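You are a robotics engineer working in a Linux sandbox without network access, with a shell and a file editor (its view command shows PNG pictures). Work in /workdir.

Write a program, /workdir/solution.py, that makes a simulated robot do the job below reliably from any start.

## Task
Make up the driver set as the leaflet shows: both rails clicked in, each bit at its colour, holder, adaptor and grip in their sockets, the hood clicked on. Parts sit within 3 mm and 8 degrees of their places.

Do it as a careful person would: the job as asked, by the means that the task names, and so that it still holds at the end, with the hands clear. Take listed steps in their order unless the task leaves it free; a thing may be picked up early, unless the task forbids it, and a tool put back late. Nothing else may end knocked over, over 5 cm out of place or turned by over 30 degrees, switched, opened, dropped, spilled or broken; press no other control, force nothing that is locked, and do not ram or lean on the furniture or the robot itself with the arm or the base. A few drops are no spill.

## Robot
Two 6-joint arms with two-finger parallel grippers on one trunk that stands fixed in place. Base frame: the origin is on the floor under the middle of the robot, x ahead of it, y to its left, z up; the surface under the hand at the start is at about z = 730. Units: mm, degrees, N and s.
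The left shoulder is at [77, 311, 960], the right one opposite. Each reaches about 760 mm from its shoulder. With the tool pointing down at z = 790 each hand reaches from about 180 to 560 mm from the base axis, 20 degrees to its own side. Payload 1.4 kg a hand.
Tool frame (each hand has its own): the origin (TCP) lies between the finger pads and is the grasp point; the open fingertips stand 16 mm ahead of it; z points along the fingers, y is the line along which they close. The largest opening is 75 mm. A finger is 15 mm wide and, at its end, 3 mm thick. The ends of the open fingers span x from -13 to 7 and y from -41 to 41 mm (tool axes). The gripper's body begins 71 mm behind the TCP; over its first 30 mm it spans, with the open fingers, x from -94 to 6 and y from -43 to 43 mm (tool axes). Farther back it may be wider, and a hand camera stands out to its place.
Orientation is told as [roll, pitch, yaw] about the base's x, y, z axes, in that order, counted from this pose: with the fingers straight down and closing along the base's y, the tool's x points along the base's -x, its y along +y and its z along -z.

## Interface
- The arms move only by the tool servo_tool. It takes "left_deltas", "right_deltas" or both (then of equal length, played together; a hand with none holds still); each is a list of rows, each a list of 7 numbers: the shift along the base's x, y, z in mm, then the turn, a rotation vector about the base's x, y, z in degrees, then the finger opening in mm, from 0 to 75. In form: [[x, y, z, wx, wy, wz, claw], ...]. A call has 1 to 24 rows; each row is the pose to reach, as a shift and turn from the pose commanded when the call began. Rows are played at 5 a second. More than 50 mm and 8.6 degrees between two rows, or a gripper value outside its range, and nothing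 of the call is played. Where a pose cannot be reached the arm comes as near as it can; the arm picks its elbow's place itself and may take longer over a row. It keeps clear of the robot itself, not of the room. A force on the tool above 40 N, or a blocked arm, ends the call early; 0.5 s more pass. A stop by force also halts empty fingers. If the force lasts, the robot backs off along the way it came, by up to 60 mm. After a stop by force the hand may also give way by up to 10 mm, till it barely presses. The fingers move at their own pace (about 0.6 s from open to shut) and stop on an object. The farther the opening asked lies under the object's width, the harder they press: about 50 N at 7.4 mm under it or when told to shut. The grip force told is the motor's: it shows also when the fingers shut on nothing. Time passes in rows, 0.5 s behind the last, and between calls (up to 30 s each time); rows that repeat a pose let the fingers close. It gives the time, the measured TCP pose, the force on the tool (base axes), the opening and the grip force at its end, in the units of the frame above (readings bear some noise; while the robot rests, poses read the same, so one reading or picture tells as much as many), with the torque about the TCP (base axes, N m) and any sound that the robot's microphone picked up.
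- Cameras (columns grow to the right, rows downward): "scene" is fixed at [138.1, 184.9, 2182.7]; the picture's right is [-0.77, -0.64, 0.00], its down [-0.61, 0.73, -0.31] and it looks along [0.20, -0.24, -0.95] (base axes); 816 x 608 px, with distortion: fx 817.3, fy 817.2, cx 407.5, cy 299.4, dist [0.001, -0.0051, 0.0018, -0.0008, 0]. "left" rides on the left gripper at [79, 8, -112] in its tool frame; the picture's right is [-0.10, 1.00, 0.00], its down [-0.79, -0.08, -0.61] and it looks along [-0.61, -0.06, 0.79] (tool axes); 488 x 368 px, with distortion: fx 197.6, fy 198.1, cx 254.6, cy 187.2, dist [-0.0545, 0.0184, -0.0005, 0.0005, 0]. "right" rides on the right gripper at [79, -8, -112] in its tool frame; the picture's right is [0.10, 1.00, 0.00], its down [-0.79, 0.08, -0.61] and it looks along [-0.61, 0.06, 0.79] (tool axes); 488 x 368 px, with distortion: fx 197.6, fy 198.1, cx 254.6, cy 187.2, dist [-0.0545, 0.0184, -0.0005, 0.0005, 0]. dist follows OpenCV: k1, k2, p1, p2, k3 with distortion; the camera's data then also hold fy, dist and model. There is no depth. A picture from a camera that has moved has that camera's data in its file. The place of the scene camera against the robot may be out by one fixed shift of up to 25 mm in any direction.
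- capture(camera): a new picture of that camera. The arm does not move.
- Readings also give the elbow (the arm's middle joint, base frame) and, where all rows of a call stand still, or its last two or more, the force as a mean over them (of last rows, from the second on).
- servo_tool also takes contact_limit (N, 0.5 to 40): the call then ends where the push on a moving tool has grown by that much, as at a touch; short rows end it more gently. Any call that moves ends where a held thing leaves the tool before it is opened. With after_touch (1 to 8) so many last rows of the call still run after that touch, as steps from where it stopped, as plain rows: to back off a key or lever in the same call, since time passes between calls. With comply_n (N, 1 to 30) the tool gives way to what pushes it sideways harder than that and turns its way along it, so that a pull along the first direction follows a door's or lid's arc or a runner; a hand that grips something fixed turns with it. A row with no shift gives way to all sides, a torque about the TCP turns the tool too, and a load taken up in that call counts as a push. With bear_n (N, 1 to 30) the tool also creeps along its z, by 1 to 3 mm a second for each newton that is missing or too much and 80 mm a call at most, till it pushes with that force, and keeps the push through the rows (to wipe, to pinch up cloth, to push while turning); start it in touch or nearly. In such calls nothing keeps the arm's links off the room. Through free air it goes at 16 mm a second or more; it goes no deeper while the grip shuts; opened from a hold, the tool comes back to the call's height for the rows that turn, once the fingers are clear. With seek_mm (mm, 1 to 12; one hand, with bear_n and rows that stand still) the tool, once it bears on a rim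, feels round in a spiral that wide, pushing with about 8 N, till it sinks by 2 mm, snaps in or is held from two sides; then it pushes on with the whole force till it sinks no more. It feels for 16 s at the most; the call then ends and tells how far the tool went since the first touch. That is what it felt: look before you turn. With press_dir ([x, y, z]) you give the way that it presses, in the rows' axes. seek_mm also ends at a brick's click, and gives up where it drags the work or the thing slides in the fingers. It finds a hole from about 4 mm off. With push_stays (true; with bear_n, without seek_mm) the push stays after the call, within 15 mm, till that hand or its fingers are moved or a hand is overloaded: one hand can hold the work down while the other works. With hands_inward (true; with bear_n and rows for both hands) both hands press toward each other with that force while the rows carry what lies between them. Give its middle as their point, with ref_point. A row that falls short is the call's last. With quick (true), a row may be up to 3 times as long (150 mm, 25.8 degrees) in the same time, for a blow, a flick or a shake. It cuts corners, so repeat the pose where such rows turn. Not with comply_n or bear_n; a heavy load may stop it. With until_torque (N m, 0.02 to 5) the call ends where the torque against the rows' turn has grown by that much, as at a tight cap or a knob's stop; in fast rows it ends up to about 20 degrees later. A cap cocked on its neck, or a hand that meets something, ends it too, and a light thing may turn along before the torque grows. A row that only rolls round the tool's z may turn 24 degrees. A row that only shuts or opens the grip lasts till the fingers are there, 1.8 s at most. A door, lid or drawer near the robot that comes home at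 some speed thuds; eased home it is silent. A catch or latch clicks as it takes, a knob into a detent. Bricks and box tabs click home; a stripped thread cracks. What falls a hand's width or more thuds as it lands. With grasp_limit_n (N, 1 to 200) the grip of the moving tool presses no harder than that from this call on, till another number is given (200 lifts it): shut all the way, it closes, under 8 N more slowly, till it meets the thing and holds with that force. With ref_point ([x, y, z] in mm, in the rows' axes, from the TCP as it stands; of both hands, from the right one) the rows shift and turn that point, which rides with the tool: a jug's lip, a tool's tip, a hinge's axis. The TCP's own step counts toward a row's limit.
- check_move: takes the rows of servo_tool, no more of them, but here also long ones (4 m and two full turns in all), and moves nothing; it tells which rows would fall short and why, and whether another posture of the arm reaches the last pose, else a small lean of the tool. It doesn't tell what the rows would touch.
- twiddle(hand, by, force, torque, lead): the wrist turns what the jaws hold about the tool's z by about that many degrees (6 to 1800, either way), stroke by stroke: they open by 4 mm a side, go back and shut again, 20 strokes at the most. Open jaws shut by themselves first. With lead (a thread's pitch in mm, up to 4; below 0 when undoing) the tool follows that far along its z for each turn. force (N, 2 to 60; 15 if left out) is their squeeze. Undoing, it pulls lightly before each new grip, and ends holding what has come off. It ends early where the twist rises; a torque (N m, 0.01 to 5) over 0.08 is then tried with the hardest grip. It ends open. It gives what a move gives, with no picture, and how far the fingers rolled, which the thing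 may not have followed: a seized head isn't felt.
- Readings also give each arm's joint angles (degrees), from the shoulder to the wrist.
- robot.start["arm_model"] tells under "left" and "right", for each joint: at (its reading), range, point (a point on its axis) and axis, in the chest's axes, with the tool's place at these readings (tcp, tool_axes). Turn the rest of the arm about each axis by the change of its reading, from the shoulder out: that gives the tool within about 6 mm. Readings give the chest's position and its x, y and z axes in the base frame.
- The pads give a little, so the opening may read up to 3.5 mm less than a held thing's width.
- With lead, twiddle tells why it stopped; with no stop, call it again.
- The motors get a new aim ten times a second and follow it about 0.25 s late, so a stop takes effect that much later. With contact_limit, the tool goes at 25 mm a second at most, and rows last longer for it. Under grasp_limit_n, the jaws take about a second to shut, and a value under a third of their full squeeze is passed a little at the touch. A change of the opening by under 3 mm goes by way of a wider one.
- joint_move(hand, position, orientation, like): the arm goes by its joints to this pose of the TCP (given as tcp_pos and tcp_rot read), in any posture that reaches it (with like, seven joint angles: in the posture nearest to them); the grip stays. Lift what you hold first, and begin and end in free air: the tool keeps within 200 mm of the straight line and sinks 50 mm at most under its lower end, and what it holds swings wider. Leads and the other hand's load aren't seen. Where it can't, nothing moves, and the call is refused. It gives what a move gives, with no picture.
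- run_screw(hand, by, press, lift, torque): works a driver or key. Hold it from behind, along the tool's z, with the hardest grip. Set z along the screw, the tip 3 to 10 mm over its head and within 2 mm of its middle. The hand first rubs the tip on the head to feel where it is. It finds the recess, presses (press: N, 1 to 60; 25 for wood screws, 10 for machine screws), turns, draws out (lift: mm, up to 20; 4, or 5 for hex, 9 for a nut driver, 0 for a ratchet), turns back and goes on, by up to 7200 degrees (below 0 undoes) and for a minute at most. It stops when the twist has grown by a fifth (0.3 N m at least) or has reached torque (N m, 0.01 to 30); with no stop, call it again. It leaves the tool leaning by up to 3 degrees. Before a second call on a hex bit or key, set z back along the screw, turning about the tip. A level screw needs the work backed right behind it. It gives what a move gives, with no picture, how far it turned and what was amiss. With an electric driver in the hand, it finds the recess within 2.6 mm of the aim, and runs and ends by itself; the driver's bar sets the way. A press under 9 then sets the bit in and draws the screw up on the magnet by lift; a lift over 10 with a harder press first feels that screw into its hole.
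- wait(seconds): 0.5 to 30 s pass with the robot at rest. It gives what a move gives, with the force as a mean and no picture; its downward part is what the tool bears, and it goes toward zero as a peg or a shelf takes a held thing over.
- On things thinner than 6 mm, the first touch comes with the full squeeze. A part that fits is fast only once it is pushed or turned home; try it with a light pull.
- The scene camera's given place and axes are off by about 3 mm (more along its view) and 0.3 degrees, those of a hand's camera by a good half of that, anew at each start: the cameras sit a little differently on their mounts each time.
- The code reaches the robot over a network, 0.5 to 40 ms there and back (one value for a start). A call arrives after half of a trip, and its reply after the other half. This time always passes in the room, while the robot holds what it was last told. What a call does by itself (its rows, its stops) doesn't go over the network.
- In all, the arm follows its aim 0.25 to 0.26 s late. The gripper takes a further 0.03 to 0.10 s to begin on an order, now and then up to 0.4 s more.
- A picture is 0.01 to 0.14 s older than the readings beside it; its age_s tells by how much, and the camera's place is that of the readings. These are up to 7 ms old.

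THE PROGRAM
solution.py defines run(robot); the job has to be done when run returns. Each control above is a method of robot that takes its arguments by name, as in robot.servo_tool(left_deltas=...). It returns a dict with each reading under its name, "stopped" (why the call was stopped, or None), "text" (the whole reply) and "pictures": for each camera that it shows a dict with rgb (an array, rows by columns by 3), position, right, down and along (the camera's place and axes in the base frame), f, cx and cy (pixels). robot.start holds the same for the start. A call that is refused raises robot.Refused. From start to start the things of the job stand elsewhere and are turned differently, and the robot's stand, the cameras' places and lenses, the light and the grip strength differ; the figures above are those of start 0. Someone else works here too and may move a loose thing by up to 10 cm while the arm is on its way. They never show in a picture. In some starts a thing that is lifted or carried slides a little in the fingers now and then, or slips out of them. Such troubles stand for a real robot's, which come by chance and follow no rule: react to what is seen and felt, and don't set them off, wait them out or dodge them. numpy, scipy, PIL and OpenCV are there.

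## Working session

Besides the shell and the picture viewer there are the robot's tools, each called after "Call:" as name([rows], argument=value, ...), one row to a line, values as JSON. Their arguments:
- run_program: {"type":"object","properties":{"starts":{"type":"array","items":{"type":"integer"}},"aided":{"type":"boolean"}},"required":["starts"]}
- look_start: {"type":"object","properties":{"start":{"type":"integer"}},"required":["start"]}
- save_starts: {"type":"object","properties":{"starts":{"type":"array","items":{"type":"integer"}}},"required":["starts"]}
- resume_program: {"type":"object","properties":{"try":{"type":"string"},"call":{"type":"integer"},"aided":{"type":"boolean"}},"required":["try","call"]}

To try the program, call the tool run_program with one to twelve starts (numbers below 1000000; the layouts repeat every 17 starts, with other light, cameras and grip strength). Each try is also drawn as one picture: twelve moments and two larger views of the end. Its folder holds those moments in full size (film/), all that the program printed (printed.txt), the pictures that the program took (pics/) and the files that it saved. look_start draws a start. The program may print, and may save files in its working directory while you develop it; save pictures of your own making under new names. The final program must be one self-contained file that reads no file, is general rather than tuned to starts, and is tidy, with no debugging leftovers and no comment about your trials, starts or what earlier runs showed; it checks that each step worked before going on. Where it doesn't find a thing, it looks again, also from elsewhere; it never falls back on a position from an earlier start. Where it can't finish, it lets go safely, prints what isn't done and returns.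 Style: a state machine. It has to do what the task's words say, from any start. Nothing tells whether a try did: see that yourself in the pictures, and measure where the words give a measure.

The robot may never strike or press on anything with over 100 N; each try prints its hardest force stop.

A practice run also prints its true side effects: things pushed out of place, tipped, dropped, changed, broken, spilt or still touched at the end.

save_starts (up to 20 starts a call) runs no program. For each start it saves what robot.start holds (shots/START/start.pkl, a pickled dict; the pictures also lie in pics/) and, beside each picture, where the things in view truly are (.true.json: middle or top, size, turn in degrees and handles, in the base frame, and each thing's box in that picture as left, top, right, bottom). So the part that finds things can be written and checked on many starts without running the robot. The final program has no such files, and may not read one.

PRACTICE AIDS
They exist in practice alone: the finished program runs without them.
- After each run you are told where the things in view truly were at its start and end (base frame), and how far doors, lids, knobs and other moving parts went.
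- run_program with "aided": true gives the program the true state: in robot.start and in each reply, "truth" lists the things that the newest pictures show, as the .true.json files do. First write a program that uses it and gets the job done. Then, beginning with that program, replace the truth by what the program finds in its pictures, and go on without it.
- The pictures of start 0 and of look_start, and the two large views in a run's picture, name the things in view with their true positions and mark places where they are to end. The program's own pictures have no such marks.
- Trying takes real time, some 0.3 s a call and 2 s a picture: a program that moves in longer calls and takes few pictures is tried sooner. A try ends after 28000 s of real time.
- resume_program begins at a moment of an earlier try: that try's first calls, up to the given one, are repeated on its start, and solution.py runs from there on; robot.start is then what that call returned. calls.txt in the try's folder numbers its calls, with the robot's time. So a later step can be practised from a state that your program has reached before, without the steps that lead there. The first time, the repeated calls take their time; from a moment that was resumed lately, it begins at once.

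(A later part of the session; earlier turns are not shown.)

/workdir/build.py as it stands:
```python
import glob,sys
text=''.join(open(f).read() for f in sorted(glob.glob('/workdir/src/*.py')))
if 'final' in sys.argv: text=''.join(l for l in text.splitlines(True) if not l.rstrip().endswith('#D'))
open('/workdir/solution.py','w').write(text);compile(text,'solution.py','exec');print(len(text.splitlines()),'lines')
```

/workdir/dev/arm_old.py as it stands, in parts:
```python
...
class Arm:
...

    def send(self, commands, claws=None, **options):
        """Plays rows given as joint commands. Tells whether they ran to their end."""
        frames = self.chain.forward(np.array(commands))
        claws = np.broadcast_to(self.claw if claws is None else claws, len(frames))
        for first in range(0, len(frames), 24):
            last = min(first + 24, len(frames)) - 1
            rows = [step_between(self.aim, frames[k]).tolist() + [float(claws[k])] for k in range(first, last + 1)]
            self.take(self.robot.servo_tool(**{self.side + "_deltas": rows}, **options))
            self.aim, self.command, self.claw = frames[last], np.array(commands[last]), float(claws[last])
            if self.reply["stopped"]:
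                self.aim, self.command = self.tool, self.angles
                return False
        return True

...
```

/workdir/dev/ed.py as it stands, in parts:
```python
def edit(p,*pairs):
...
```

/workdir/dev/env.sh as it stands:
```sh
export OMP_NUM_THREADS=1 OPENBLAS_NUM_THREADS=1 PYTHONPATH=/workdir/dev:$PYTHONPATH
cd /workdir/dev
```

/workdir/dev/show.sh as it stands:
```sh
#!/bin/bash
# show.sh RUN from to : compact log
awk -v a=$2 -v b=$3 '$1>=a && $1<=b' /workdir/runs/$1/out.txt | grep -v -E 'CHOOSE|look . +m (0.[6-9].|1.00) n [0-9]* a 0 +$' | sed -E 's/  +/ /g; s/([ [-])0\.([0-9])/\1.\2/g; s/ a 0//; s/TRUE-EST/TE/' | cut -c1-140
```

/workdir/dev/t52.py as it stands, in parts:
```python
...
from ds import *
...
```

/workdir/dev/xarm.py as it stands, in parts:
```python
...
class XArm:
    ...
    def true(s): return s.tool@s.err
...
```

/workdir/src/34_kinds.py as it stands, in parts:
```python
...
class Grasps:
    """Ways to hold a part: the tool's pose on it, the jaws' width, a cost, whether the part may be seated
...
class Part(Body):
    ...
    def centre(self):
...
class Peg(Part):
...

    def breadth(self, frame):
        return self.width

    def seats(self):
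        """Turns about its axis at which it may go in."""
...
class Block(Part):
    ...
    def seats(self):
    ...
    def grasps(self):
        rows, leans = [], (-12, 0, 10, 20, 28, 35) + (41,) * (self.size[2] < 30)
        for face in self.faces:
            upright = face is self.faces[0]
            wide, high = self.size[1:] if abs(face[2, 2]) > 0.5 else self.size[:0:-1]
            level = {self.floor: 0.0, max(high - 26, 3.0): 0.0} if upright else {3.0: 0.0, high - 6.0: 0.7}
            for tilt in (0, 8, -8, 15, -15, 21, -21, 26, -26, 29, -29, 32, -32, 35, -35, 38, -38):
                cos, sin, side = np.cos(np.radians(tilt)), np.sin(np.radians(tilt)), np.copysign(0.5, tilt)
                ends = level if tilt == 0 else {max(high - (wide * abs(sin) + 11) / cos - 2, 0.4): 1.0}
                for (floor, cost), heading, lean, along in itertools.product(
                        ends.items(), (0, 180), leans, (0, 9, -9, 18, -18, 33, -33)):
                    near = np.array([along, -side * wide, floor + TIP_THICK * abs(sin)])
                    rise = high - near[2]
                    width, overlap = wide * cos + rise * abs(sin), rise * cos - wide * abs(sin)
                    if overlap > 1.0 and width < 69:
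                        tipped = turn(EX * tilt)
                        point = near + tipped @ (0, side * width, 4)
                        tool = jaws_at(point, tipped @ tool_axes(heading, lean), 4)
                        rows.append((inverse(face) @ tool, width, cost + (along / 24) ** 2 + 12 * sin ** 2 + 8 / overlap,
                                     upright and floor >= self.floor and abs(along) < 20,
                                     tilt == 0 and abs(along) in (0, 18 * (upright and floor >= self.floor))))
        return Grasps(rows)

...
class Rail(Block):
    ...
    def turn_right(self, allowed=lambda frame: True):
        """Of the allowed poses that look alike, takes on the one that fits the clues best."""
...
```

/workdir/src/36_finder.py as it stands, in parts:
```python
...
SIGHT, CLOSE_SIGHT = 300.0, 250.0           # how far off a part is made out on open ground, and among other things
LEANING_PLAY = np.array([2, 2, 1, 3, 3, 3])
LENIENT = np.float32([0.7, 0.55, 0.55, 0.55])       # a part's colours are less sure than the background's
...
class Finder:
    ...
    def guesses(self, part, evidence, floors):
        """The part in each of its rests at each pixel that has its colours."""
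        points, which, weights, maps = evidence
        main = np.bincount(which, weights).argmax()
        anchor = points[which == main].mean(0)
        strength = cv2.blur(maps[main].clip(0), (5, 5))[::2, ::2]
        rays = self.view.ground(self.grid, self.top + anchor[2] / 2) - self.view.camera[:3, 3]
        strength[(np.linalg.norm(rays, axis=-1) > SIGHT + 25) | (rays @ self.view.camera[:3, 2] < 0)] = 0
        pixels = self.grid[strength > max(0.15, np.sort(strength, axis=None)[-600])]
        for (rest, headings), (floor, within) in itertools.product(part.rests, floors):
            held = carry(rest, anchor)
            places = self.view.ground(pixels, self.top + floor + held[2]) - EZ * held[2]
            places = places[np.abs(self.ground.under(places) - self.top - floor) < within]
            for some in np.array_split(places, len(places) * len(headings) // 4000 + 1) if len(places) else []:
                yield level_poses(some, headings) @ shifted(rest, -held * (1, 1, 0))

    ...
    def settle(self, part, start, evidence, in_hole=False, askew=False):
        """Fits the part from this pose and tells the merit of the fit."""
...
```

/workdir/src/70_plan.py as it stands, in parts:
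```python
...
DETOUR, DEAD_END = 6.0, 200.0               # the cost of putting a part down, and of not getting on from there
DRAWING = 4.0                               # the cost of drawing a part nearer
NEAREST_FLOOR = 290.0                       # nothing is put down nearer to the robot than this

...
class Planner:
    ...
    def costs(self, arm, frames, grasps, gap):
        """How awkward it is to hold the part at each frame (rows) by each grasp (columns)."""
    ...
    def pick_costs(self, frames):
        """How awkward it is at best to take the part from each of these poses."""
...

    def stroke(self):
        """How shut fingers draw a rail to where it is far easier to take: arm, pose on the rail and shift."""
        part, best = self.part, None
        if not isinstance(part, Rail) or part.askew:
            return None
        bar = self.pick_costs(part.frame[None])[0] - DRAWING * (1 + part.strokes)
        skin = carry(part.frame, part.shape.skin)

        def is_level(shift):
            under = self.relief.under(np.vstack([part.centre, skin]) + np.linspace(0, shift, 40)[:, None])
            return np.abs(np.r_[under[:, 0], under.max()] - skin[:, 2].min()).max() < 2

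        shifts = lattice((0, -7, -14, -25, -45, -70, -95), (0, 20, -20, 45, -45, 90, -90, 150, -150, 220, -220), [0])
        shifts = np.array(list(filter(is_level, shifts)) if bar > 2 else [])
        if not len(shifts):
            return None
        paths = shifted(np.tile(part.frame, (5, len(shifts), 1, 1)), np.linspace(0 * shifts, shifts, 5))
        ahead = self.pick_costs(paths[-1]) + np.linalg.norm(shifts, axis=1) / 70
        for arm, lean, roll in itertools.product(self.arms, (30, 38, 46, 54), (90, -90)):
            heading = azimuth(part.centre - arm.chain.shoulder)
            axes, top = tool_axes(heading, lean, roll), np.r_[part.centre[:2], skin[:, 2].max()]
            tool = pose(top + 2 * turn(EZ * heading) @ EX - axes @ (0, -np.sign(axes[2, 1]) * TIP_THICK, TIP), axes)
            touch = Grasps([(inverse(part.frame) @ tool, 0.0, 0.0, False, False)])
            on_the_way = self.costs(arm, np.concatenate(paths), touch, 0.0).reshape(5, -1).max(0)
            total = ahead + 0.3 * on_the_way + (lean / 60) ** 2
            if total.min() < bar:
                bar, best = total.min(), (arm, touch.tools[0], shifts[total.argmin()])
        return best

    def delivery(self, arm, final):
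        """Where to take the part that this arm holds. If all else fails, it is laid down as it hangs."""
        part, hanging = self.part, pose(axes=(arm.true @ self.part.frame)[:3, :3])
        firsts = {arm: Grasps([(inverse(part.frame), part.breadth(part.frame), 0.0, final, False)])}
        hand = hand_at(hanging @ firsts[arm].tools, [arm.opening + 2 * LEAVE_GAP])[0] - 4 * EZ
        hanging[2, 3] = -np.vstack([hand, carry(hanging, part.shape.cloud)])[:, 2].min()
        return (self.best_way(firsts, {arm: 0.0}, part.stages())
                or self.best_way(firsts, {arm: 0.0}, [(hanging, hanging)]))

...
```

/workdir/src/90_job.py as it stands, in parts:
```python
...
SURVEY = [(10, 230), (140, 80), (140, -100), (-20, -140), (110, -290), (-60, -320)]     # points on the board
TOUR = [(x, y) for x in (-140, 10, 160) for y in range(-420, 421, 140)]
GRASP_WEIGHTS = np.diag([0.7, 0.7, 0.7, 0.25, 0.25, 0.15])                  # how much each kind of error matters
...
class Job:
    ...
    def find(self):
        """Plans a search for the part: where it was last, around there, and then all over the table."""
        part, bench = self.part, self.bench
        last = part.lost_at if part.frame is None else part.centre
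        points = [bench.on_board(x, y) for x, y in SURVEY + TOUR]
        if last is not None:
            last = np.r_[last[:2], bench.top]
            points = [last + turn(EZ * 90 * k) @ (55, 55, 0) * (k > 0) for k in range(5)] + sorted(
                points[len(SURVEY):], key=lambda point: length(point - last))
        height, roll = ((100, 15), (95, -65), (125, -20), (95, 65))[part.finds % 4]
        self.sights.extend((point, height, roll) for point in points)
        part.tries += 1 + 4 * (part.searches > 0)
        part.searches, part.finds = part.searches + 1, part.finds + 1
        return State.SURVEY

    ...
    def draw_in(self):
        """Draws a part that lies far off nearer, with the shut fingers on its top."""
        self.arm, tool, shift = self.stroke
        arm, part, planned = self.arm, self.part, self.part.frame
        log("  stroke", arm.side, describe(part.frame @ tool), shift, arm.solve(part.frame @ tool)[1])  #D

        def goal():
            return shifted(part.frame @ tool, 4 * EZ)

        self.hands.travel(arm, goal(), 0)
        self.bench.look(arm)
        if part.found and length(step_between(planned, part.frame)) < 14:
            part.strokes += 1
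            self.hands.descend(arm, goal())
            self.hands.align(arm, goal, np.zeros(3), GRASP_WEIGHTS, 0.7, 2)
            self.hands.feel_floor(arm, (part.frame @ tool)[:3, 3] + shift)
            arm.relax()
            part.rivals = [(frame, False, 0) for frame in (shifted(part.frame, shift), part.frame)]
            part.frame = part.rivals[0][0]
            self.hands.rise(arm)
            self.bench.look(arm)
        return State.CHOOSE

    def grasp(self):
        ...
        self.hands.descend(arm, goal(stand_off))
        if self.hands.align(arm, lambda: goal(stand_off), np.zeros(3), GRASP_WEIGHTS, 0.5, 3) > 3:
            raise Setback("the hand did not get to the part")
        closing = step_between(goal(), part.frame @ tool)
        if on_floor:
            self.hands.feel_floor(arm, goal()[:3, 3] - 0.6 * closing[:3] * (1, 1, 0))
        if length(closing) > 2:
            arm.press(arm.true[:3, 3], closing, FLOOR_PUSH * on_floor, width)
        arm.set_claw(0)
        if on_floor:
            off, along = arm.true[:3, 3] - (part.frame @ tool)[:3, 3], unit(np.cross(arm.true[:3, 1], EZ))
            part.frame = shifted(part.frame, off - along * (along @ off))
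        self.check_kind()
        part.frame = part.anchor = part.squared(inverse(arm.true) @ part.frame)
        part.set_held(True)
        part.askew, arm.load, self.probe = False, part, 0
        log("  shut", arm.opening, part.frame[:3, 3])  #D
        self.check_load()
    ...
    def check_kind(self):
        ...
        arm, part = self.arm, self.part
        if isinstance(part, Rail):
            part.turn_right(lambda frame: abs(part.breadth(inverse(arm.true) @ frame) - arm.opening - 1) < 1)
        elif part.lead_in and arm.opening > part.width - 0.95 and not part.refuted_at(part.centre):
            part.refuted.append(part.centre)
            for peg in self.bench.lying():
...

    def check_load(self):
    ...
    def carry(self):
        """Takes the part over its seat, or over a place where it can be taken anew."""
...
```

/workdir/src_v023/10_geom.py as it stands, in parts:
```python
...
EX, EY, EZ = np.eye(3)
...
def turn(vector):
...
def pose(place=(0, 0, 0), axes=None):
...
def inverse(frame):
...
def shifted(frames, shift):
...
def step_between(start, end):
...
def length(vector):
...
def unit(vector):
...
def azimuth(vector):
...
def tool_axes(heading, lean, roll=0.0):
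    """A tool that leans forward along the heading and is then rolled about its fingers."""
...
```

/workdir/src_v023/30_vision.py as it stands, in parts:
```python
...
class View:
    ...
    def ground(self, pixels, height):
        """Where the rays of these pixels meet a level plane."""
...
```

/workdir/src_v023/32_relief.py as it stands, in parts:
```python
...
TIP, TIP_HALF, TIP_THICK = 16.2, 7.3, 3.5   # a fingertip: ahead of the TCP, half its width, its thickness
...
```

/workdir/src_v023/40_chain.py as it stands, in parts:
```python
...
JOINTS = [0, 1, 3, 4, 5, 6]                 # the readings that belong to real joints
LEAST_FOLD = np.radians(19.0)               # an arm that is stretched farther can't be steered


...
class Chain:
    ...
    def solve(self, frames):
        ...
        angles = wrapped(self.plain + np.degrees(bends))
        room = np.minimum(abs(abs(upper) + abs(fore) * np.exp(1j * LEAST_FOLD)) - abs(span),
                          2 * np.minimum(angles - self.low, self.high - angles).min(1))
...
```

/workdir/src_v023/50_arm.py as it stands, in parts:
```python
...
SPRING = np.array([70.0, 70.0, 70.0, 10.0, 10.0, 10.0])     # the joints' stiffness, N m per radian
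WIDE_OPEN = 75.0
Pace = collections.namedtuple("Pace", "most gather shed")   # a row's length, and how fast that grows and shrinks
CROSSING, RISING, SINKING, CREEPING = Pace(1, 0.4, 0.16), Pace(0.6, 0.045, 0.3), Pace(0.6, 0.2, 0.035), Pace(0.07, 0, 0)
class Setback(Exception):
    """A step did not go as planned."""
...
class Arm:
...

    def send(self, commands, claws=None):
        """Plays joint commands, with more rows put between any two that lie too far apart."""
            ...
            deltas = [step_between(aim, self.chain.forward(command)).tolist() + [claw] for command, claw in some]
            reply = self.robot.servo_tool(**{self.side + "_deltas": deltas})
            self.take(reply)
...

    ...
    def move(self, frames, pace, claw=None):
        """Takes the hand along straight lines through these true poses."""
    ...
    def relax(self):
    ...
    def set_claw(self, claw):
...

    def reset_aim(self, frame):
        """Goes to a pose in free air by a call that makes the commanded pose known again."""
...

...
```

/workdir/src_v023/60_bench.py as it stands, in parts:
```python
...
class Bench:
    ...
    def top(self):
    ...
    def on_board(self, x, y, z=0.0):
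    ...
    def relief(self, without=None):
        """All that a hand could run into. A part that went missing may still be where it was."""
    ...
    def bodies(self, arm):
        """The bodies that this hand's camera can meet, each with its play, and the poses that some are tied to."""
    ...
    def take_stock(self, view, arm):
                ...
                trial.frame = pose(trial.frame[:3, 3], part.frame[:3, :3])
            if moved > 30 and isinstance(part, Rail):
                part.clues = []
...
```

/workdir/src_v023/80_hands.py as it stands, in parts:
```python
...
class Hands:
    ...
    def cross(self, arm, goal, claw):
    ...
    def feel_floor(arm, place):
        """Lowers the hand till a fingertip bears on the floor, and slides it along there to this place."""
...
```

```bash
. /workdir/dev/env.sh; cp -r ../src ../src_v024; cat > e1.py <<'E'
from ed import edit
edit('40_chain.py',
("""LEAST_FOLD = np.radians(19.0)               # an arm that is stretched farther can't be steered
""","""EASY_FOLD, LEAST_FOLD = np.radians([19, 12])        # an arm that is stretched farther is hard to steer, or can't be
"""),
("np.exp(1j * LEAST_FOLD)","np.exp(1j * EASY_FOLD)"))
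edit('34_kinds.py',
("12 * sin ** 2 + 8 / overlap,","12 * sin ** 2 + 200 / overlap ** 3,"),
("""    def breadth(self, frame):
        \"\"\"How wide it is between""","""    def like_before(self, frame):
        \"\"\"Of this pose and the same turned end for end, the one that is more like the last.\"\"\"
        return frame if self.frame is None or frame[:3, 0] @ self.frame[:3, 0] > 0 else frame @ self.seats()[1]

    def breadth(self, frame):
        \"\"\"How wide it is between"""))
edit('60_bench.py',
("""            if moved > 30 and isinstance(part, Rail):""","""            if isinstance(part, Block):
                trial.frame = part.like_before(trial.frame)
            if moved > 30 and isinstance(part, Rail):"""))
edit('36_finder.py',
("""LEANING_PLAY =""","""WORK_WIDTH = 490.0                          # to either side of the board's middle; other things stand beyond
LEANING_PLAY ="""),
("""            places = places[np.abs(self.ground.under(places) - self.top - floor) < within]
""","""            places = places[(np.abs(self.ground.under(places) - self.top - floor) < within)
                            & (np.abs(places[:, 1] - self.bodies[0].frame[1, 3]) < WORK_WIDTH)]
"""))
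edit('50_arm.py',
("def send(self, commands, claws=None):","def send(self, commands, claws=None, **options):"),
("""self.robot.servo_tool(**{self.side + "_deltas": deltas})""","""self.robot.servo_tool(**{self.side + "_deltas": deltas}, **options)"""),
("""    def reset_aim(""","""    def squeeze(self, force=FULL_SQUEEZE):
        \"\"\"Shuts the jaws with no more than this force. A light squeeze is given time to settle.\"\"\"
        self.send([self.command] * (1 if force == FULL_SQUEEZE else 5), 0, grasp_limit_n=force)

    def reset_aim("""),
("WIDE_OPEN = 75.0\n","WIDE_OPEN, FULL_SQUEEZE = 75.0, 200\n"))
edit('70_plan.py',
("""DRAWING = 4.0                               # the cost of drawing a part nearer
""","""DRAWING, HOOK = 5.0, 6.0                    # the cost of drawing a part nearer, and how deep fingers hook behind it
"""),
(("    def stroke(self):","    def delivery("),'''    def stroke(self):
        """How shut fingers, hooked behind a rail, draw it to where it is far easier to take:
        the arm, its pose on the rail and the shift."""
        part, best = self.part, None
        if not isinstance(part, Rail) or part.askew:
            return None
        bar = self.pick_costs(part.frame[None])[0] - DRAWING * (1 + part.strokes)
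        skin, across = carry(part.frame, part.shape.skin), unit(np.cross(part.frame[:3, 0], EZ))
        away = across * np.sign(across[0])
        edge = np.r_[part.centre[:2], skin[:, 2].max()] + away * ((skin - part.centre) @ away).max()

        def is_free(shift):
            under = self.relief.under(np.vstack([part.centre, skin]) + np.linspace(0, shift, 40)[:, None])
            return np.abs(np.r_[under[:, 0], under.max()] - skin[:, 2].min()).max() < 2

        shifts = np.array(list(filter(is_free, -np.outer((10, 16, 25, 45, 70, 95), away))) if bar > 2 else [])
        if not len(shifts):
            return None
        paths = shifted(np.tile(part.frame, (5, len(shifts), 1, 1)), np.linspace(0 * shifts, shifts, 5))
        ahead = self.pick_costs(paths[-1]) + np.linalg.norm(shifts, axis=1) / 70
        for arm, lean, roll in itertools.product(self.arms, range(30, 63, 4), (90, -90)):
            axes, tip = tool_axes(azimuth(away), lean, roll), edge + away * (HOOK * np.tan(np.radians(lean)) + 3)
            tool = pose(tip - HOOK * EZ - axes @ (0, -np.sign(axes[2, 1]) * TIP_THICK, TIP), axes)
            touch = Grasps([(inverse(part.frame) @ tool, 0.0, 0.0, False, False)])
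            on_the_way = self.costs(arm, np.concatenate(paths), touch, 0.0).reshape(5, -1).max(0)
            total = ahead + 0.3 * on_the_way + (lean / 45) ** 2
            if total.min() < bar:
                bar, best = total.min(), (arm, touch.tools[0], shifts[total.argmin()])
        return best

'''))
edit('90_job.py',
("TOUR = [(x, y) for x in (-140, 10, 160) for y in range(-420, 421, 140)]",
 "TOUR = [(x, y) for x in (-140, 30, 200) for y in range(-420, 421, 140)]\nFAR_SIDE = (200, 0)                                                         # what the survey shows worst"),
(("        last = part.lost_at if part.frame is None","        height, roll = "),'''        last = part.lost_at if part.frame is None else part.centre
        last = bench.on_board(*FAR_SIDE) if last is None else np.r_[last[:2], bench.top]
        points = [last + turn(EZ * 90 * k) @ (55, 55, 0) * (k > 0) for k in range(5)]
        points += sorted((bench.on_board(x, y) for x, y in TOUR), key=lambda point: length(point - last))
'''),
("with the shut fingers on its top.","with the shut fingers hooked behind it."),
("return shifted(part.frame @ tool, 4 * EZ)","return shifted(part.frame @ tool, (HOOK + 4) * EZ)"),
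("""            self.hands.feel_floor(arm, (part.frame @ tool)[:3, 3] + shift)
            arm.relax()
""","""            arm.move([part.frame @ tool, shifted(part.frame @ tool, shift - 3 * EZ)], CREEPING)
            log("  drawn", step_between(shifted(part.frame @ tool, shift - 3 * EZ), arm.true))  #D
"""),
("""        arm.set_claw(0)
        if on_floor:
""","""        for force in (8, 18) if abs(arm.true[2, 1]) > 0.4 else ():      # steep jaws have to roll it square first
            arm.squeeze(force)
            log("  squeeze", force, arm.opening, arm.true[:3, 3] - (part.frame @ tool)[:3, 3], arm.angles)  #D
        arm.squeeze()
        if on_floor:
"""),
("""        if isinstance(part, Rail):
            part.turn_right(""","""        if isinstance(part, Rail):
            if arm.opening > part.width:
                raise Setback("the jaws hold the rail by its edges")
            part.turn_right("""),
("""                arm.set_claw(0)
                self.check_load()""","""                arm.squeeze()
                self.check_load()"""))
E
python3 e1.py && python3 t56.py '[0,1,3,5,7,8,12,14,15,16]' 2>&1 | cut -c1-220; grep -n "Rig" -A25 rig.py | head -50
```

```text
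0  | [159.  69.   7.] now 5.5  | [174. -74.   7.] now 3.9 
1  | [175.  22.   7.] now 7.8  | [ 124. -117.    7.] now 3.2 
3  | [103.  82.   7.] now 0.8  | [157. -64.   7.] now 0.4 
5  | [154.  65.   7.] now 5.3  | [ 147. -156.    7.] now 21.6 
7  | [174.  55.   7.] now 8.6  | [ 150. -126.    7.] now 4.6 
8  | [203.  59.  -2.] now 8.9  | [135. -38.   7.] now 3.1 
12  | [169.  84.   7.] now 28.2 left l0 t41 [-87.45  37.12] room 25 -> 3.2 l20 t-14 False (2.8s) | [166. -88.   7.] now 4.5 
14  | [208.  17.  -2.] now 14.4  | [ 71. -27.   7.] now 3.2 
15  | [173.  66.   7.] now 1.6  | [193. -27.   3.] now 6.1 
16  | [160.  27.   7.] now 3.4  | [ 115. -131.    7.] now 3.0 
(215, 50)  | inf
(225, 0)  | inf
(215, -20)  | inf
3:class Rig:
4-    def __init__(s,robot):
5-        s.robot=robot;s.start=robot.start;s.Refused=robot.Refused;s.last=dict(robot.start);s.f=open('calls.pkl','wb');s.n=0
6-        pickle.dump(('start',{},dict(robot.start)),s.f)
7-    def __getattr__(s,name):
8-        if name.startswith('__') or name=='replay': raise AttributeError(name)
9-        def call(**kw):
10-            s.n+=1;t0=time.time()
11-            try: o=getattr(s.robot,name)(**kw)
12-            except s.Refused as e:
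13-                pickle.dump((name,kw,{'refused':str(e)}),s.f);s.f.flush();raise
14-            s.last=dict(o);s.last['real']=time.time()-t0;pickle.dump((name,kw,s.last),s.f);s.f.flush();return o
15-        return call
16-def load(p):
17-    out=[]
18-    with open(p,'rb') as f:
19-        while True:
20-            try: out.append(pickle.load(f))
21-            except (EOFError,pickle.UnpicklingError): return out
22-class Halt(BaseException): pass
23-class Replay:
24-    replay=True
25-    class Refused(Exception): pass
26-    def __init__(s,run,stop=10**9): s.C=load(f'/workdir/runs/{run}/calls.pkl');s.start=s.last=s.C[0][2];s.n=0;s.stop=stop
27-    def __getattr__(s,name):
28-        if name.startswith('__'): raise AttributeError(name)
```

```bash
cd /workdir; echo "dict(setbacks=3,calls=72,real=1500)" > dev/limit.txt; python3 build.py
```

```text
2440 lines
```

Call:
run_program(starts=[12,29,14,31,48,65], aided=true)

```text
start 12: the program ran to its end; ended at 212 s after 74 calls; force stops 0; side effects: none; picture: runs/025_start12/film.png
truly, at the start (base frame, mm): red collar bit middle [560.0, 280.0, 765.0], turned -90.0 degrees; orange collar bit middle [500.0, 240.0, 765.0], turned -90.0 degrees; yellow collar bit middle [560.0, 200.0, 765.0], turned -90.0 degrees; green collar bit middle [500.0, 320.0, 765.0], turned -90.0 degrees; blue collar bit middle [500.0, 200.0, 765.0], turned -90.0 degrees; purple collar bit middle [560.0, 240.0, 765.0], turned -90.0 degrees; pink collar bit middle [500.0, 280.0, 765.0], turned -90.0 degrees; white collar bit middle [560.0, 320.0, 765.0], turned -90.0 degrees; silver bit holder middle [485.0, -215.0, 767.0], turned -90.0 degrees; gold socket adaptor middle [463.0, -152.0, 762.0], turned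 39.0 degrees; stubby grip middle [535.0, -356.0, 765.0], turned -14.0 degrees; bit rail middle [689.0, 104.0, 747.0], turned -113.0 degrees; bit rail middle [686.0, -68.0, 747.0], turned 32.0 degrees; clear hood middle [637.0, -237.0, 770.0], turned 179.0 degrees; driver case middle [520.0, 20.0, 749.0], turned -90.0 degrees; driver set board middle [560.0, 20.0, 742.0], turned -90.0 degrees
truly, at the end (base frame, mm): red collar bit middle [560.0, 280.0, 765.0], turned -90.0 degrees; yellow collar bit middle [560.0, 200.0, 765.0], turned -90.0 degrees; green collar bit middle [500.0, 320.0, 765.0], turned -90.0 degrees; blue collar bit middle [500.0, 200.0, 765.0], turned -90.0 degrees; purple collar bit middle [560.0, 240.0, 765.0], turned -90.0 degrees; white collar bit middle [560.0, 320.0, 765.0], turned -90.0 degrees; silver bit holder middle [485.0, -215.0, 767.0], turned -90.0 degrees; gold socket adaptor middle [463.0, -152.0, 762.0], turned 39.0 degrees; stubby grip middle [535.0, -356.0, 765.0], turned -14.0 degrees; bit rail middle [612.0, 134.0, 747.0], turned -114.0 degrees; bit rail middle [686.0, -68.0, 747.0], turned 32.0 degrees; clear hood middle [637.0, -237.0, 770.0], turned 179.0 degrees; driver set board middle [560.0, 20.0, 742.0], turned -90.0 degrees; driver case middle [520.0, 20.0, 749.0], turned -90.0 degrees; driver set leaflet middle [842.0, 20.0, 863.0], turned -90.0 degrees
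Not in place: rail, rail, red bit, orange bit, yellow bit, green bit, blue bit, purple bit, pink bit, white bit, holder, adaptor, grip, hood

start 29: the program ran to its end; ended at 205 s after 74 calls; force stops 0; side effects: none; picture: runs/025_start29/film.png
truly, at the start (base frame, mm): red collar bit middle [560.0, 280.0, 765.0], turned -90.0 degrees; orange collar bit middle [500.0, 240.0, 765.0], turned -90.0 degrees; yellow collar bit middle [560.0, 200.0, 765.0], turned -90.0 degrees; green collar bit middle [500.0, 320.0, 765.0], turned -90.0 degrees; blue collar bit middle [500.0, 200.0, 765.0], turned -90.0 degrees; purple collar bit middle [560.0, 240.0, 765.0], turned -90.0 degrees; pink collar bit middle [500.0, 280.0, 765.0], turned -90.0 degrees; white collar bit middle [560.0, 320.0, 765.0], turned -90.0 degrees; silver bit holder middle [485.0, -215.0, 767.0], turned -90.0 degrees; gold socket adaptor middle [463.0, -152.0, 762.0], turned 39.0 degrees; stubby grip middle [535.0, -356.0, 765.0], turned -14.0 degrees; bit rail middle [689.0, 104.0, 747.0], turned -113.0 degrees; bit rail middle [686.0, -68.0, 747.0], turned 32.0 degrees; clear hood middle [637.0, -237.0, 770.0], turned 179.0 degrees; blue plug middle [508.0, 722.0, 736.0], turned -90.0 degrees
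truly, at the end (base frame, mm): red collar bit middle [560.0, 280.0, 765.0], turned -90.0 degrees; orange collar bit middle [500.0, 240.0, 765.0], turned -90.0 degrees; yellow collar bit middle [560.0, 200.0, 765.0], turned -90.0 degrees; green collar bit middle [500.0, 320.0, 765.0], turned -90.0 degrees; blue collar bit middle [500.0, 200.0, 765.0], turned -90.0 degrees; purple collar bit middle [560.0, 240.0, 765.0], turned -90.0 degrees; pink collar bit middle [500.0, 280.0, 765.0], turned -90.0 degrees; white collar bit middle [560.0, 320.0, 765.0], turned -90.0 degrees; silver bit holder middle [485.0, -215.0, 767.0], turned -90.0 degrees; gold socket adaptor middle [463.0, -152.0, 762.0], turned 39.0 degrees; stubby grip middle [535.0, -356.0, 765.0], turned -14.0 degrees; bit rail middle [612.0, 135.0, 747.0], turned -114.0 degrees; bit rail middle [686.0, -68.0, 747.0], turned 32.0 degrees; clear hood middle [637.0, -237.0, 770.0], turned 179.0 degrees; driver set board middle [560.0, 20.0, 742.0], turned -90.0 degrees; driver case middle [520.0, 20.0, 749.0], turned -90.0 degrees
Not in place: rail, rail, red bit, orange bit, yellow bit, green bit, blue bit, purple bit, pink bit, white bit, holder, adaptor, grip, hood

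start 14: the program ran to its end; ended at 145 s after 73 calls; force stops 0; side effects: none; picture: runs/025_start14/film.png
truly, at the start (base frame, mm): red collar bit middle [560.0, 130.0, 765.0], turned -90.0 degrees; orange collar bit middle [500.0, 90.0, 765.0], turned -90.0 degrees; yellow collar bit middle [560.0, 50.0, 765.0], turned -90.0 degrees; green collar bit middle [500.0, 170.0, 765.0], turned -90.0 degrees; blue collar bit middle [500.0, 50.0, 765.0], turned -90.0 degrees; purple collar bit middle [560.0, 90.0, 765.0], turned -90.0 degrees; pink collar bit middle [500.0, 130.0, 765.0], turned -90.0 degrees; white collar bit middle [560.0, 170.0, 765.0], turned -90.0 degrees; silver bit holder middle [485.0, -365.0, 767.0], turned -90.0 degrees; gold socket adaptor middle [469.0, -262.0, 762.0], turned -38.0 degrees; stubby grip middle [478.0, -485.0, 765.0], turned -172.0 degrees; bit rail middle [728.0, -113.0, 738.0], turned -99.0 degrees; bit rail middle [591.0, -157.0, 747.0], turned -91.0 degrees; clear hood middle [609.0, -332.0, 770.0], turned -14.0 degrees; driver case middle [520.0, -130.0, 749.0], turned -90.0 degrees; blue plug middle [508.0, 572.0, 736.0], turned -90.0 degrees
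truly, at the end (base frame, mm): red collar bit middle [560.0, 130.0, 765.0], turned -90.0 degrees; orange collar bit middle [500.0, 90.0, 765.0], turned -90.0 degrees; yellow collar bit middle [560.0, 50.0, 765.0], turned -90.0 degrees; green collar bit middle [500.0, 170.0, 765.0], turned -90.0 degrees; blue collar bit middle [500.0, 50.0, 765.0], turned -90.0 degrees; purple collar bit middle [560.0, 90.0, 765.0], turned -90.0 degrees; pink collar bit middle [500.0, 130.0, 765.0], turned -90.0 degrees; white collar bit middle [560.0, 170.0, 765.0], turned -90.0 degrees; silver bit holder middle [485.0, -365.0, 767.0], turned -90.0 degrees; gold socket adaptor middle [469.0, -262.0, 762.0], turned -38.0 degrees; stubby grip middle [478.0, -485.0, 765.0], turned -172.0 degrees; bit rail middle [387.0, -58.0, 738.0], turned -90.0 degrees; bit rail middle [591.0, -157.0, 747.0], turned -91.0 degrees; clear hood middle [609.0, -332.0, 770.0], turned -14.0 degrees; driver case middle [520.0, -130.0, 749.0], turned -90.0 degrees; driver set board middle [560.0, -130.0, 742.0], turned -90.0 degrees
Not in place: rail, rail, red bit, orange bit, yellow bit, green bit, blue bit, purple bit, pink bit, white bit, holder, adaptor, grip, hood

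start 31: the program ran to its end; ended at 154 s after 75 calls; force stops 0; side effects: none; picture: runs/025_start31/film.png
truly, at the start (base frame, mm): red collar bit middle [560.0, 130.0, 765.0], turned -90.0 degrees; orange collar bit middle [500.0, 90.0, 765.0], turned -90.0 degrees; yellow collar bit middle [560.0, 50.0, 765.0], turned -90.0 degrees; green collar bit middle [500.0, 170.0, 765.0], turned -90.0 degrees; blue collar bit middle [500.0, 50.0, 765.0], turned -90.0 degrees; purple collar bit middle [560.0, 90.0, 765.0], turned -90.0 degrees; pink collar bit middle [500.0, 130.0, 765.0], turned -90.0 degrees; white collar bit middle [560.0, 170.0, 765.0], turned -90.0 degrees; silver bit holder middle [485.0, -365.0, 767.0], turned -90.0 degrees; gold socket adaptor middle [469.0, -262.0, 762.0], turned -38.0 degrees; stubby grip middle [478.0, -485.0, 765.0], turned -172.0 degrees; bit rail middle [728.0, -113.0, 738.0], turned -99.0 degrees; bit rail middle [591.0, -157.0, 747.0], turned -91.0 degrees; clear hood middle [609.0, -332.0, 770.0], turned -14.0 degrees; blue plug middle [508.0, 572.0, 736.0], turned -90.0 degrees
truly, at the end (base frame, mm): red collar bit middle [560.0, 130.0, 765.0], turned -90.0 degrees; orange collar bit middle [500.0, 90.0, 765.0], turned -90.0 degrees; yellow collar bit middle [560.0, 50.0, 765.0], turned -90.0 degrees; green collar bit middle [500.0, 170.0, 765.0], turned -90.0 degrees; blue collar bit middle [500.0, 50.0, 765.0], turned -90.0 degrees; purple collar bit middle [560.0, 90.0, 765.0], turned -90.0 degrees; pink collar bit middle [500.0, 130.0, 765.0], turned -90.0 degrees; white collar bit middle [560.0, 170.0, 765.0], turned -90.0 degrees; silver bit holder middle [485.0, -365.0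, 767.0], turned -90.0 degrees; gold socket adaptor middle [469.0, -262.0, 762.0], turned -38.0 degrees; stubby grip middle [478.0, -485.0, 765.0], turned -172.0 degrees; bit rail middle [728.0, -113.0, 738.0], turned -99.0 degrees; bit rail middle [526.0, -83.0, 753.0], turned -89.0 degrees; clear hood middle [609.0, -332.0, 770.0], turned -14.0 degrees; driver set board middle [560.0, -130.0, 742.0], turned -90.0 degrees; driver case middle [520.0, -130.0, 749.0], turned -90.0 degrees
Not in place: rail, red bit, orange bit, yellow bit, green bit, blue bit, purple bit, pink bit, white bit, holder, adaptor, grip, hood

start 48: the program ran to its end; ended at 181 s after 81 calls; force stops 0; side effects: bit rail is still touched; picture: runs/025_start48/film.png
truly, at the start (base frame, mm): red collar bit middle [560.0, 130.0, 765.0], turned -90.0 degrees; orange collar bit middle [500.0, 90.0, 765.0], turned -90.0 degrees; yellow collar bit middle [560.0, 50.0, 765.0], turned -90.0 degrees; green collar bit middle [500.0, 170.0, 765.0], turned -90.0 degrees; blue collar bit middle [500.0, 50.0, 765.0], turned -90.0 degrees; purple collar bit middle [560.0, 90.0, 765.0], turned -90.0 degrees; pink collar bit middle [500.0, 130.0, 765.0], turned -90.0 degrees; white collar bit middle [560.0, 170.0, 765.0], turned -90.0 degrees; silver bit holder middle [485.0, -365.0, 767.0], turned -90.0 degrees; gold socket adaptor middle [469.0, -262.0, 762.0], turned -38.0 degrees; stubby grip middle [478.0, -485.0, 765.0], turned -172.0 degrees; bit rail middle [728.0, -113.0, 738.0], turned -99.0 degrees; bit rail middle [591.0, -157.0, 747.0], turned -91.0 degrees; clear hood middle [609.0, -332.0, 770.0], turned -14.0 degrees; blue plug middle [508.0, 572.0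, 736.0], turned -90.0 degrees
truly, at the end (base frame, mm): red collar bit middle [560.0, 130.0, 765.0], turned -90.0 degrees; orange collar bit middle [500.0, 90.0, 765.0], turned -90.0 degrees; yellow collar bit middle [560.0, 50.0, 765.0], turned -90.0 degrees; green collar bit middle [500.0, 170.0, 765.0], turned -90.0 degrees; blue collar bit middle [500.0, 50.0, 765.0], turned -90.0 degrees; purple collar bit middle [560.0, 90.0, 765.0], turned -90.0 degrees; pink collar bit middle [500.0, 130.0, 765.0], turned -90.0 degrees; white collar bit middle [560.0, 170.0, 765.0], turned -90.0 degrees; silver bit holder middle [485.0, -365.0, 767.0], turned -90.0 degrees; gold socket adaptor middle [469.0, -262.0, 762.0], turned -38.0 degrees; stubby grip middle [478.0, -485.0, 765.0], turned -172.0 degrees; bit rail middle [382.0, -61.0, 828.0], turned -89.0 degrees; bit rail middle [591.0, -157.0, 747.0], turned -91.0 degrees; clear hood middle [609.0, -332.0, 770.0], turned -14.0 degrees; driver case middle [520.0, -130.0, 749.0], turned -90.0 degrees; driver set board middle [560.0, -130.0, 742.0], turned -90.0 degrees
Not in place: rail, rail, red bit, orange bit, yellow bit, green bit, blue bit, purple bit, pink bit, white bit, holder, adaptor, grip, hood

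start 65: the program ran to its end; ended at 196 s after 82 calls; force stops 0; side effects: none; picture: runs/025_start65/film.png
truly, at the start (base frame, mm): red collar bit middle [560.0, 130.0, 765.0], turned -90.0 degrees; orange collar bit middle [500.0, 90.0, 765.0], turned -90.0 degrees; yellow collar bit middle [560.0, 50.0, 765.0], turned -90.0 degrees; green collar bit middle [500.0, 170.0, 765.0], turned -90.0 degrees; blue collar bit middle [500.0, 50.0, 765.0], turned -90.0 degrees; purple collar bit middle [560.0, 90.0, 765.0], turned -90.0 degrees; pink collar bit middle [500.0, 130.0, 765.0], turned -90.0 degrees; white collar bit middle [560.0, 170.0, 765.0], turned -90.0 degrees; silver bit holder middle [485.0, -365.0, 767.0], turned -90.0 degrees; gold socket adaptor middle [469.0, -262.0, 762.0], turned -38.0 degrees; stubby grip middle [478.0, -485.0, 765.0], turned -172.0 degrees; bit rail middle [728.0, -113.0, 738.0], turned -99.0 degrees; bit rail middle [591.0, -157.0, 747.0], turned -91.0 degrees; clear hood middle [609.0, -332.0, 770.0], turned -14.0 degrees; driver case middle [520.0, -130.0, 749.0], turned -90.0 degrees; driver set board middle [560.0, -130.0, 742.0], turned -90.0 degrees
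truly, at the end (base frame, mm): red collar bit middle [560.0, 130.0, 765.0], turned -90.0 degrees; orange collar bit middle [500.0, 90.0, 765.0], turned -90.0 degrees; yellow collar bit middle [560.0, 50.0, 765.0], turned -90.0 degrees; green collar bit middle [500.0, 170.0, 765.0], turned -90.0 degrees; blue collar bit middle [500.0, 50.0, 765.0], turned -90.0 degrees; purple collar bit middle [560.0, 90.0, 765.0], turned -90.0 degrees; pink collar bit middle [500.0, 130.0, 765.0], turned -90.0 degrees; white collar bit middle [560.0, 170.0, 765.0], turned -90.0 degrees; silver bit holder middle [485.0, -365.0, 767.0], turned -90.0 degrees; gold socket adaptor middle [469.0, -262.0, 762.0], turned -38.0 degrees; stubby grip middle [478.0, -485.0, 765.0], turned -172.0 degrees; bit rail middle [728.0, -119.0, 738.0], turned -103.0 degrees; bit rail middle [591.0, -157.0, 747.0], turned -91.0 degrees; clear hood middle [609.0, -332.0, 770.0], turned -14.0 degrees; driver set leaflet middle [864.0, -172.0, 863.0], turned -90.0 degrees; driver set board middle [560.0, -130.0, 742.0], turned -90.0 degrees
Not in place: rail, rail, red bit, orange bit, yellow bit, green bit, blue bit, purple bit, pink bit, white bit, holder, adaptor, grip, hood
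```

```bash
cd /workdir; for s in 12 29; do echo == $s; bash dev/show.sh 025_start$s 24 80 | grep -v -E "trimmed|face|SURVEY" | head -34; done
```

```text
== 12
34 doubt hood 75.00 .39
64 found grip [14.9 -376.3 25.0] [-.00 .00 1.00] .32 .80 False False
64 APPROACH rail None
64 DRAW_IN rail None
64 stroke left l0 t41 [-87.3 37.4 .00] [28.5]
68 doubt rail 153.00 .91
68 found rail [169.4 84.8 7.1] [-.00 .00 1.00] 1.01 .91 False False
70 align [.52 -.71 -1.21 .76 -.11 .09] 1.07
72 drawn [5.0 -2.7 6.6 -.15 -1.6 -.52]
74 doubt rail 162.00 .19
74 found rail [91.9 115.0 7.1] [-.00 .00 1.00] 1.36 .83 False False
74 END cpu 45 real 226
== 29
34 doubt hood 89.00 .33
60 found grip [15.1 -376.3 25.0] [.00 -.00 1.00] .28 .75 False False
60 APPROACH rail None
60 DRAW_IN rail None
60 stroke left l0 t41 [-87.6 36.7 .00] [28.0]
64 doubt rail 155.00 .88
64 found rail [169.5 85.1 7.1] [-.00 -.00 1.00] 1.07 .89 False False
66 align [1.31 1.07 -1.33 .14 .11 .62] 1.51
69 drawn [6.4 -3.0 6.7 -.20 -1.8 -.41]
71 doubt rail 162.00 .22
71 found rail [92.5 115.2 7.1] [-.00 -.00 1.00] 1.38 .81 False False
71 APPROACH rail left
71 pick left l20 t-20 False [53.0]
74 doubt rail 163.00 .80
74 found rail [92.2 114.4 7.1] [-.00 .00 1.00] 1.37 .79 False False
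74 END cpu 44 real 211
```

```bash
cd /workdir; for s in 14 48 65; do echo == $s; bash dev/show.sh 025_start$s 23 85 | grep -v -E "trimmed|face|SURVEY|look" | head -36; done
```

```text
== 14
23 found grip [-42.2 -355.1 25.0] [-.00 .00 1.00] .37 .92 False False
23 APPROACH rail None
23 pick right l41 t-35 False [1.22]
26 doubt rail 86.00 .73
26 found rail [208.4 16.3 -2.0] [.00 1.00 -.00] .50 .74 False False
26 GRASP rail right
28 align [-2.9 -4.4 -11.9 -.01 1.39 -.60] 9.13
33 align [-1.7 -.47 .81 .14 .77 1.28] 1.38
37 floor -7.94 -.21 [-7.9 -.60 6.9]
38 floor -.78 -.99 [-9.0 -.30 7.5]
41 squeeze 8 18.00 [-1.28 -.41 -3.0] [8.9 84.5 32.8 21.8 60.4 -74.2]
42 squeeze 18 17.70 [-1.7 -.71 -2.7] [8.9 84.1 33.6 21.3 60.4 -74.2]
43 shut 15.00 [-27.0 .00 31.2]
45 CARRY rail right
45 way 29.76 [-136.0 60.0 4.0] l42 t0 [95.9]
47 SET_DOWN rail right
49 align [-2.0 1.8 -7.7 .14 .53 -.03] 2.40
58 align [-3.8 -2.9 -8.2 -1.35 .95 -.62] 2.83
67 LET_GO rail right
71 found rail [-132.9 71.9 -2.0] [.00 -1.00 .00] .39 .91 False False
71 APPROACH rail right
71 pick right l19 t0 False [120.2]
73 doubt rail 79.00 .58
73 found rail [-133.2 72.2 -2.0] [-.00 1.00 .00] .42 .95 False False
73 END cpu 44 real 197
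== 48
23 found grip [-42.7 -355.2 25.0] [-.01 -.00 1.00] .22 .85 False False
23 EXAMINE rail None
25 doubt hood 38.00 .17
27 doubt rail 92.00 .30
27 found rail [208.9 17.3 -1.9] [.00 -1.00 -.00] .33 .95 False False
27 APPROACH rail None
27 pick right l40 t-34 False [1.5]
29 doubt rail 97.00 .75
29 found rail [208.4 16.6 -1.9] [.00 -1.00 -.00] .50 .74 False False
29 GRASP rail right
31 align [-2.8 -2.5 -13.4 -.07 1.39 -.05] 9.75
33 align [-.35 -.68 -.00 .14 .45 .75] .56
34 floor -8.67 -.22 [-7.5 -1.10 6.8]
35 floor -.39 -.61 [-10.9 -1.10 7.0]
38 squeeze 8 18.10 [-.56 1.9 -2.8] [9.5 84.4 32.9 21.7 62.4 -73.3]
39 squeeze 18 17.80 [-.98 1.8 -2.5] [9.5 84.0 33.6 21.4 62.4 -73.3]
40 shut 14.20 [-25.6 -.00 28.5]
42 CARRY rail right
42 way 29.68 [-136.0 60.0 4.0] l41 t0 [98.7]
44 SET_DOWN rail right
46 align [-2.2 -2.7 -6.7 -.20 .62 .09] 2.16
55 align [-2.9 -3.9 -7.4 -1.6 .94 -1.25] 2.68
64 LET_GO rail right
68 found rail [-134.4 68.9 -1.9] [.00 -1.00 .00] .42 .87 False False
68 FIND hood right
70 found hood [88.3 -202.1 30.2] [.00 .00 1.00] 1.32 .70 False False
70 APPROACH rail right
70 pick right l19 t0 False [119.6]
72 doubt rail 79.00 .57
72 found rail [-134.8 69.0 -2.0] [.00 1.00 .00] .42 .94 False False
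72 GRASP rail right
74 align [.63 3.2 .37 -.01 -.40 .27] 2.30
79 shut 13.00 [4.6 7.0 17.5]
81 END cpu 63 real 251
== 65
23 found grip [-42.4 -355.2 24.9] [-.01 .00 1.00] .31 .87 False False
23 FIND adaptor None
29 doubt hood 150.00 .57
31 doubt hood 130.00 .57
61 found adaptor [-49.4 -132.5 22.5] [-.00 -.00 1.00] 1.36 .60 False False
61 APPROACH rail None
61 pick right l41 t-34 False [2.9]
63 doubt rail 93.00 .76
63 found rail [208.2 16.6 -1.6] [-.00 -1.00 -.00] .48 .76 False False
63 GRASP rail right
65 align [-3.8 -1.23 -12.9 .07 1.50 -.13] 9.46
74 align [.21 -.22 -.65 -.03 .70 -.10] .53
75 floor -8.72 .38 [-10.4 -1.00 7.1]
76 floor -.65 -.27 [-10.2 -1.40 7.9]
79 squeeze 8 18.00 [.25 2.5 -4.0] [9.2 86.4 29.0 23.9 61.1 -74.0]
80 squeeze 18 17.80 [-.67 2.3 -3.9] [9.2 85.6 30.5 23.2 61.2 -74.0]
81 shut 14.50 [-24.9 .00 28.7]
82 SETBACK stopped in row 13 (right hand): the held thing left the tool; the commanded pose is now the measured one
82 END cpu 55 real 234
```

```bash
cd /workdir; for x in "021_start12 49" "021_start15 56" "021_start5 155" "021_start8 42" "022_start15 97" "022_start31 55" "022_start8 127" "024_start12 92" "024_start15 81" "020_start1 37" "025_start14 43" "025_start48 40"; do set -- $x; echo "== $1: $(awk -v a=$2 '$1>=a && $1<=a+5' runs/$1/out.txt | grep -E 'shut|TRUE-EST|slid' | head -4 | sed -E 's/  +/ /g; s/look.*held//' | cut -c1-70 | tr '\n' '|')"; done; . dev/env.sh; python3 t52.py 025_start14 '[45,47]' 2>&1 | tail -3; python3 ds.py 025_start14 '[36,45,47,49]' 2 2 None raw
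```

```text
== 021_start12: 49 shut 14.80 [-3.0 -0.00 30.3]|51  0.50 TRUE-EST [0.86 3.0 -1.26] tilt 30/32|51 slid rail [-0.79 0.05 -2.4 0.05 -0.04 0.10] 0.50 0.63 122.00 122.00|51 slid rail [-1.7 -0.09 2.2 -0.10 -2.9 -0.33] 0.63 0.79 122.00 122.00|
== 021_start15: 56 shut 13.20 [9.7 -7.0 15.3]|58  0.33 TRUE-EST [-2.4 -0.25 2.7] tilt 62/60|58 slid rail [-0.69 -0.15 -2.0 -0.11 0.04 -0.11] 0.33 0.62 82.00 81.00|58 slid rail [0.95 -0.08 -3.6 0.01 -0.01 0.21] 0.62 0.77 81.00 83.00|
== 021_start5: 155 shut 15.10 [29.3 -0.00 32.9]|157  0.40 TRUE-EST [-1.7 0.18 1.35] tilt 28/30|157 slid rail [-0.37 0.44 -3.9 0.01 1.9 0.52] 0.40 0.67 177.00 180.00|159  0.74 TRUE-EST [0.93 -0.91 -0.67] tilt 1/0|
== 021_start8: 42 shut 13.00 [-9.2 -7.0 29.5]|44  0.23 TRUE-EST [-1.00 1.7 0.68] tilt 56/121|44 slid rail [-10.0 0.26 -14.7 0.07 0.01 -0.11] 0.23 0.65 52.00 45.00|46  0.48 TRUE-EST [10.2 1.9 -14.0] tilt 57/122|
== 022_start15: 97 shut 13.20 [-0.02 -7.0 12.3]|99  0.30 TRUE-EST [3.0 -0.17 -7.1] tilt 63/58|99 slid rail [2.5 -0.47 7.1 -0.19 -0.01 -0.28] 0.30 0.57 73.00 74.00|102  0.45 TRUE-EST [1.23 -2.1 1.8] tilt 40/34|
== 022_start31: 55 shut 12.90 [-25.1 7.0 30.0]|57  0.41 TRUE-EST [5.5 3.6 -9.5] tilt 60/50|59  0.37 TRUE-EST [-0.95 5.1 -11.6] tilt 99/89|59 slid rail [1.15 0.24 1.7 0.09 -0.00 0.07] 0.37 0.50 34.00 37.00|
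== 022_start8: 127 shut 13.00 [-12.5 7.0 22.3]|129  0.22 TRUE-EST [1.9 3.5 -6.1] tilt 62/61|131  0.38 TRUE-EST [-0.23 4.9 -8.1] tilt 90/90|
== 024_start12: 92 shut 13.20 [2.7 -7.0 11.6]|94  0.44 TRUE-EST [3.3 0.93 -4.8] tilt 117/120|94 slid rail [0.48 -0.04 1.07 -0.09 -1.49 0.13] 0.44 0.57 72.00 72.00|97  0.82 TRUE-EST [0.49 -2.3 -4.1] tilt 88/90|
== 024_start15: 81 shut 15.20 [5.1 0.00 19.6]|83  0.37 TRUE-EST [2.0 -3.4 -4.7] tilt 19/26|83 slid rail [-0.15 0.36 4.5 0.17 0.68 0.13] 0.37 0.61 145.00 148.00|86  0.70 TRUE-EST [1.6 0.78 -0.93] tilt 5/1|
== 020_start1: 37 shut 14.90 [5.3 0.00 26.8]|39  0.82 TRUE-EST [0.60 -3.2 -1.8] tilt 25/27|42  0.74 TRUE-EST [0.89 1.25 -0.27] tilt 2/1|
== 025_start14: 43 shut 15.00 [-27.0 0.00 31.2]|45  0.10 TRUE-EST [2.9 3.2 -6.5] tilt 66/145|47  0.18 TRUE-EST [-0.80 4.3 -7.1] tilt 102/179|
== 025_start48: 40 shut 14.20 [-25.6 -0.00 28.5]|42  0.14 TRUE-EST [3.4 4.3 -7.2] tilt 63/144|44  0.22 TRUE-EST [4.2 6.5 -4.1] tilt 98/179|
    run,ks,pt=sys.argv[1],eval(sys.argv[2]),np.array(eval(sys.argv[3]),float);R=int(sys.argv[4]) if len(sys.argv)>4 else 55;ims=[];L=[]
                                                          ~~~~~~~~^^^
IndexError: list index out of range
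```

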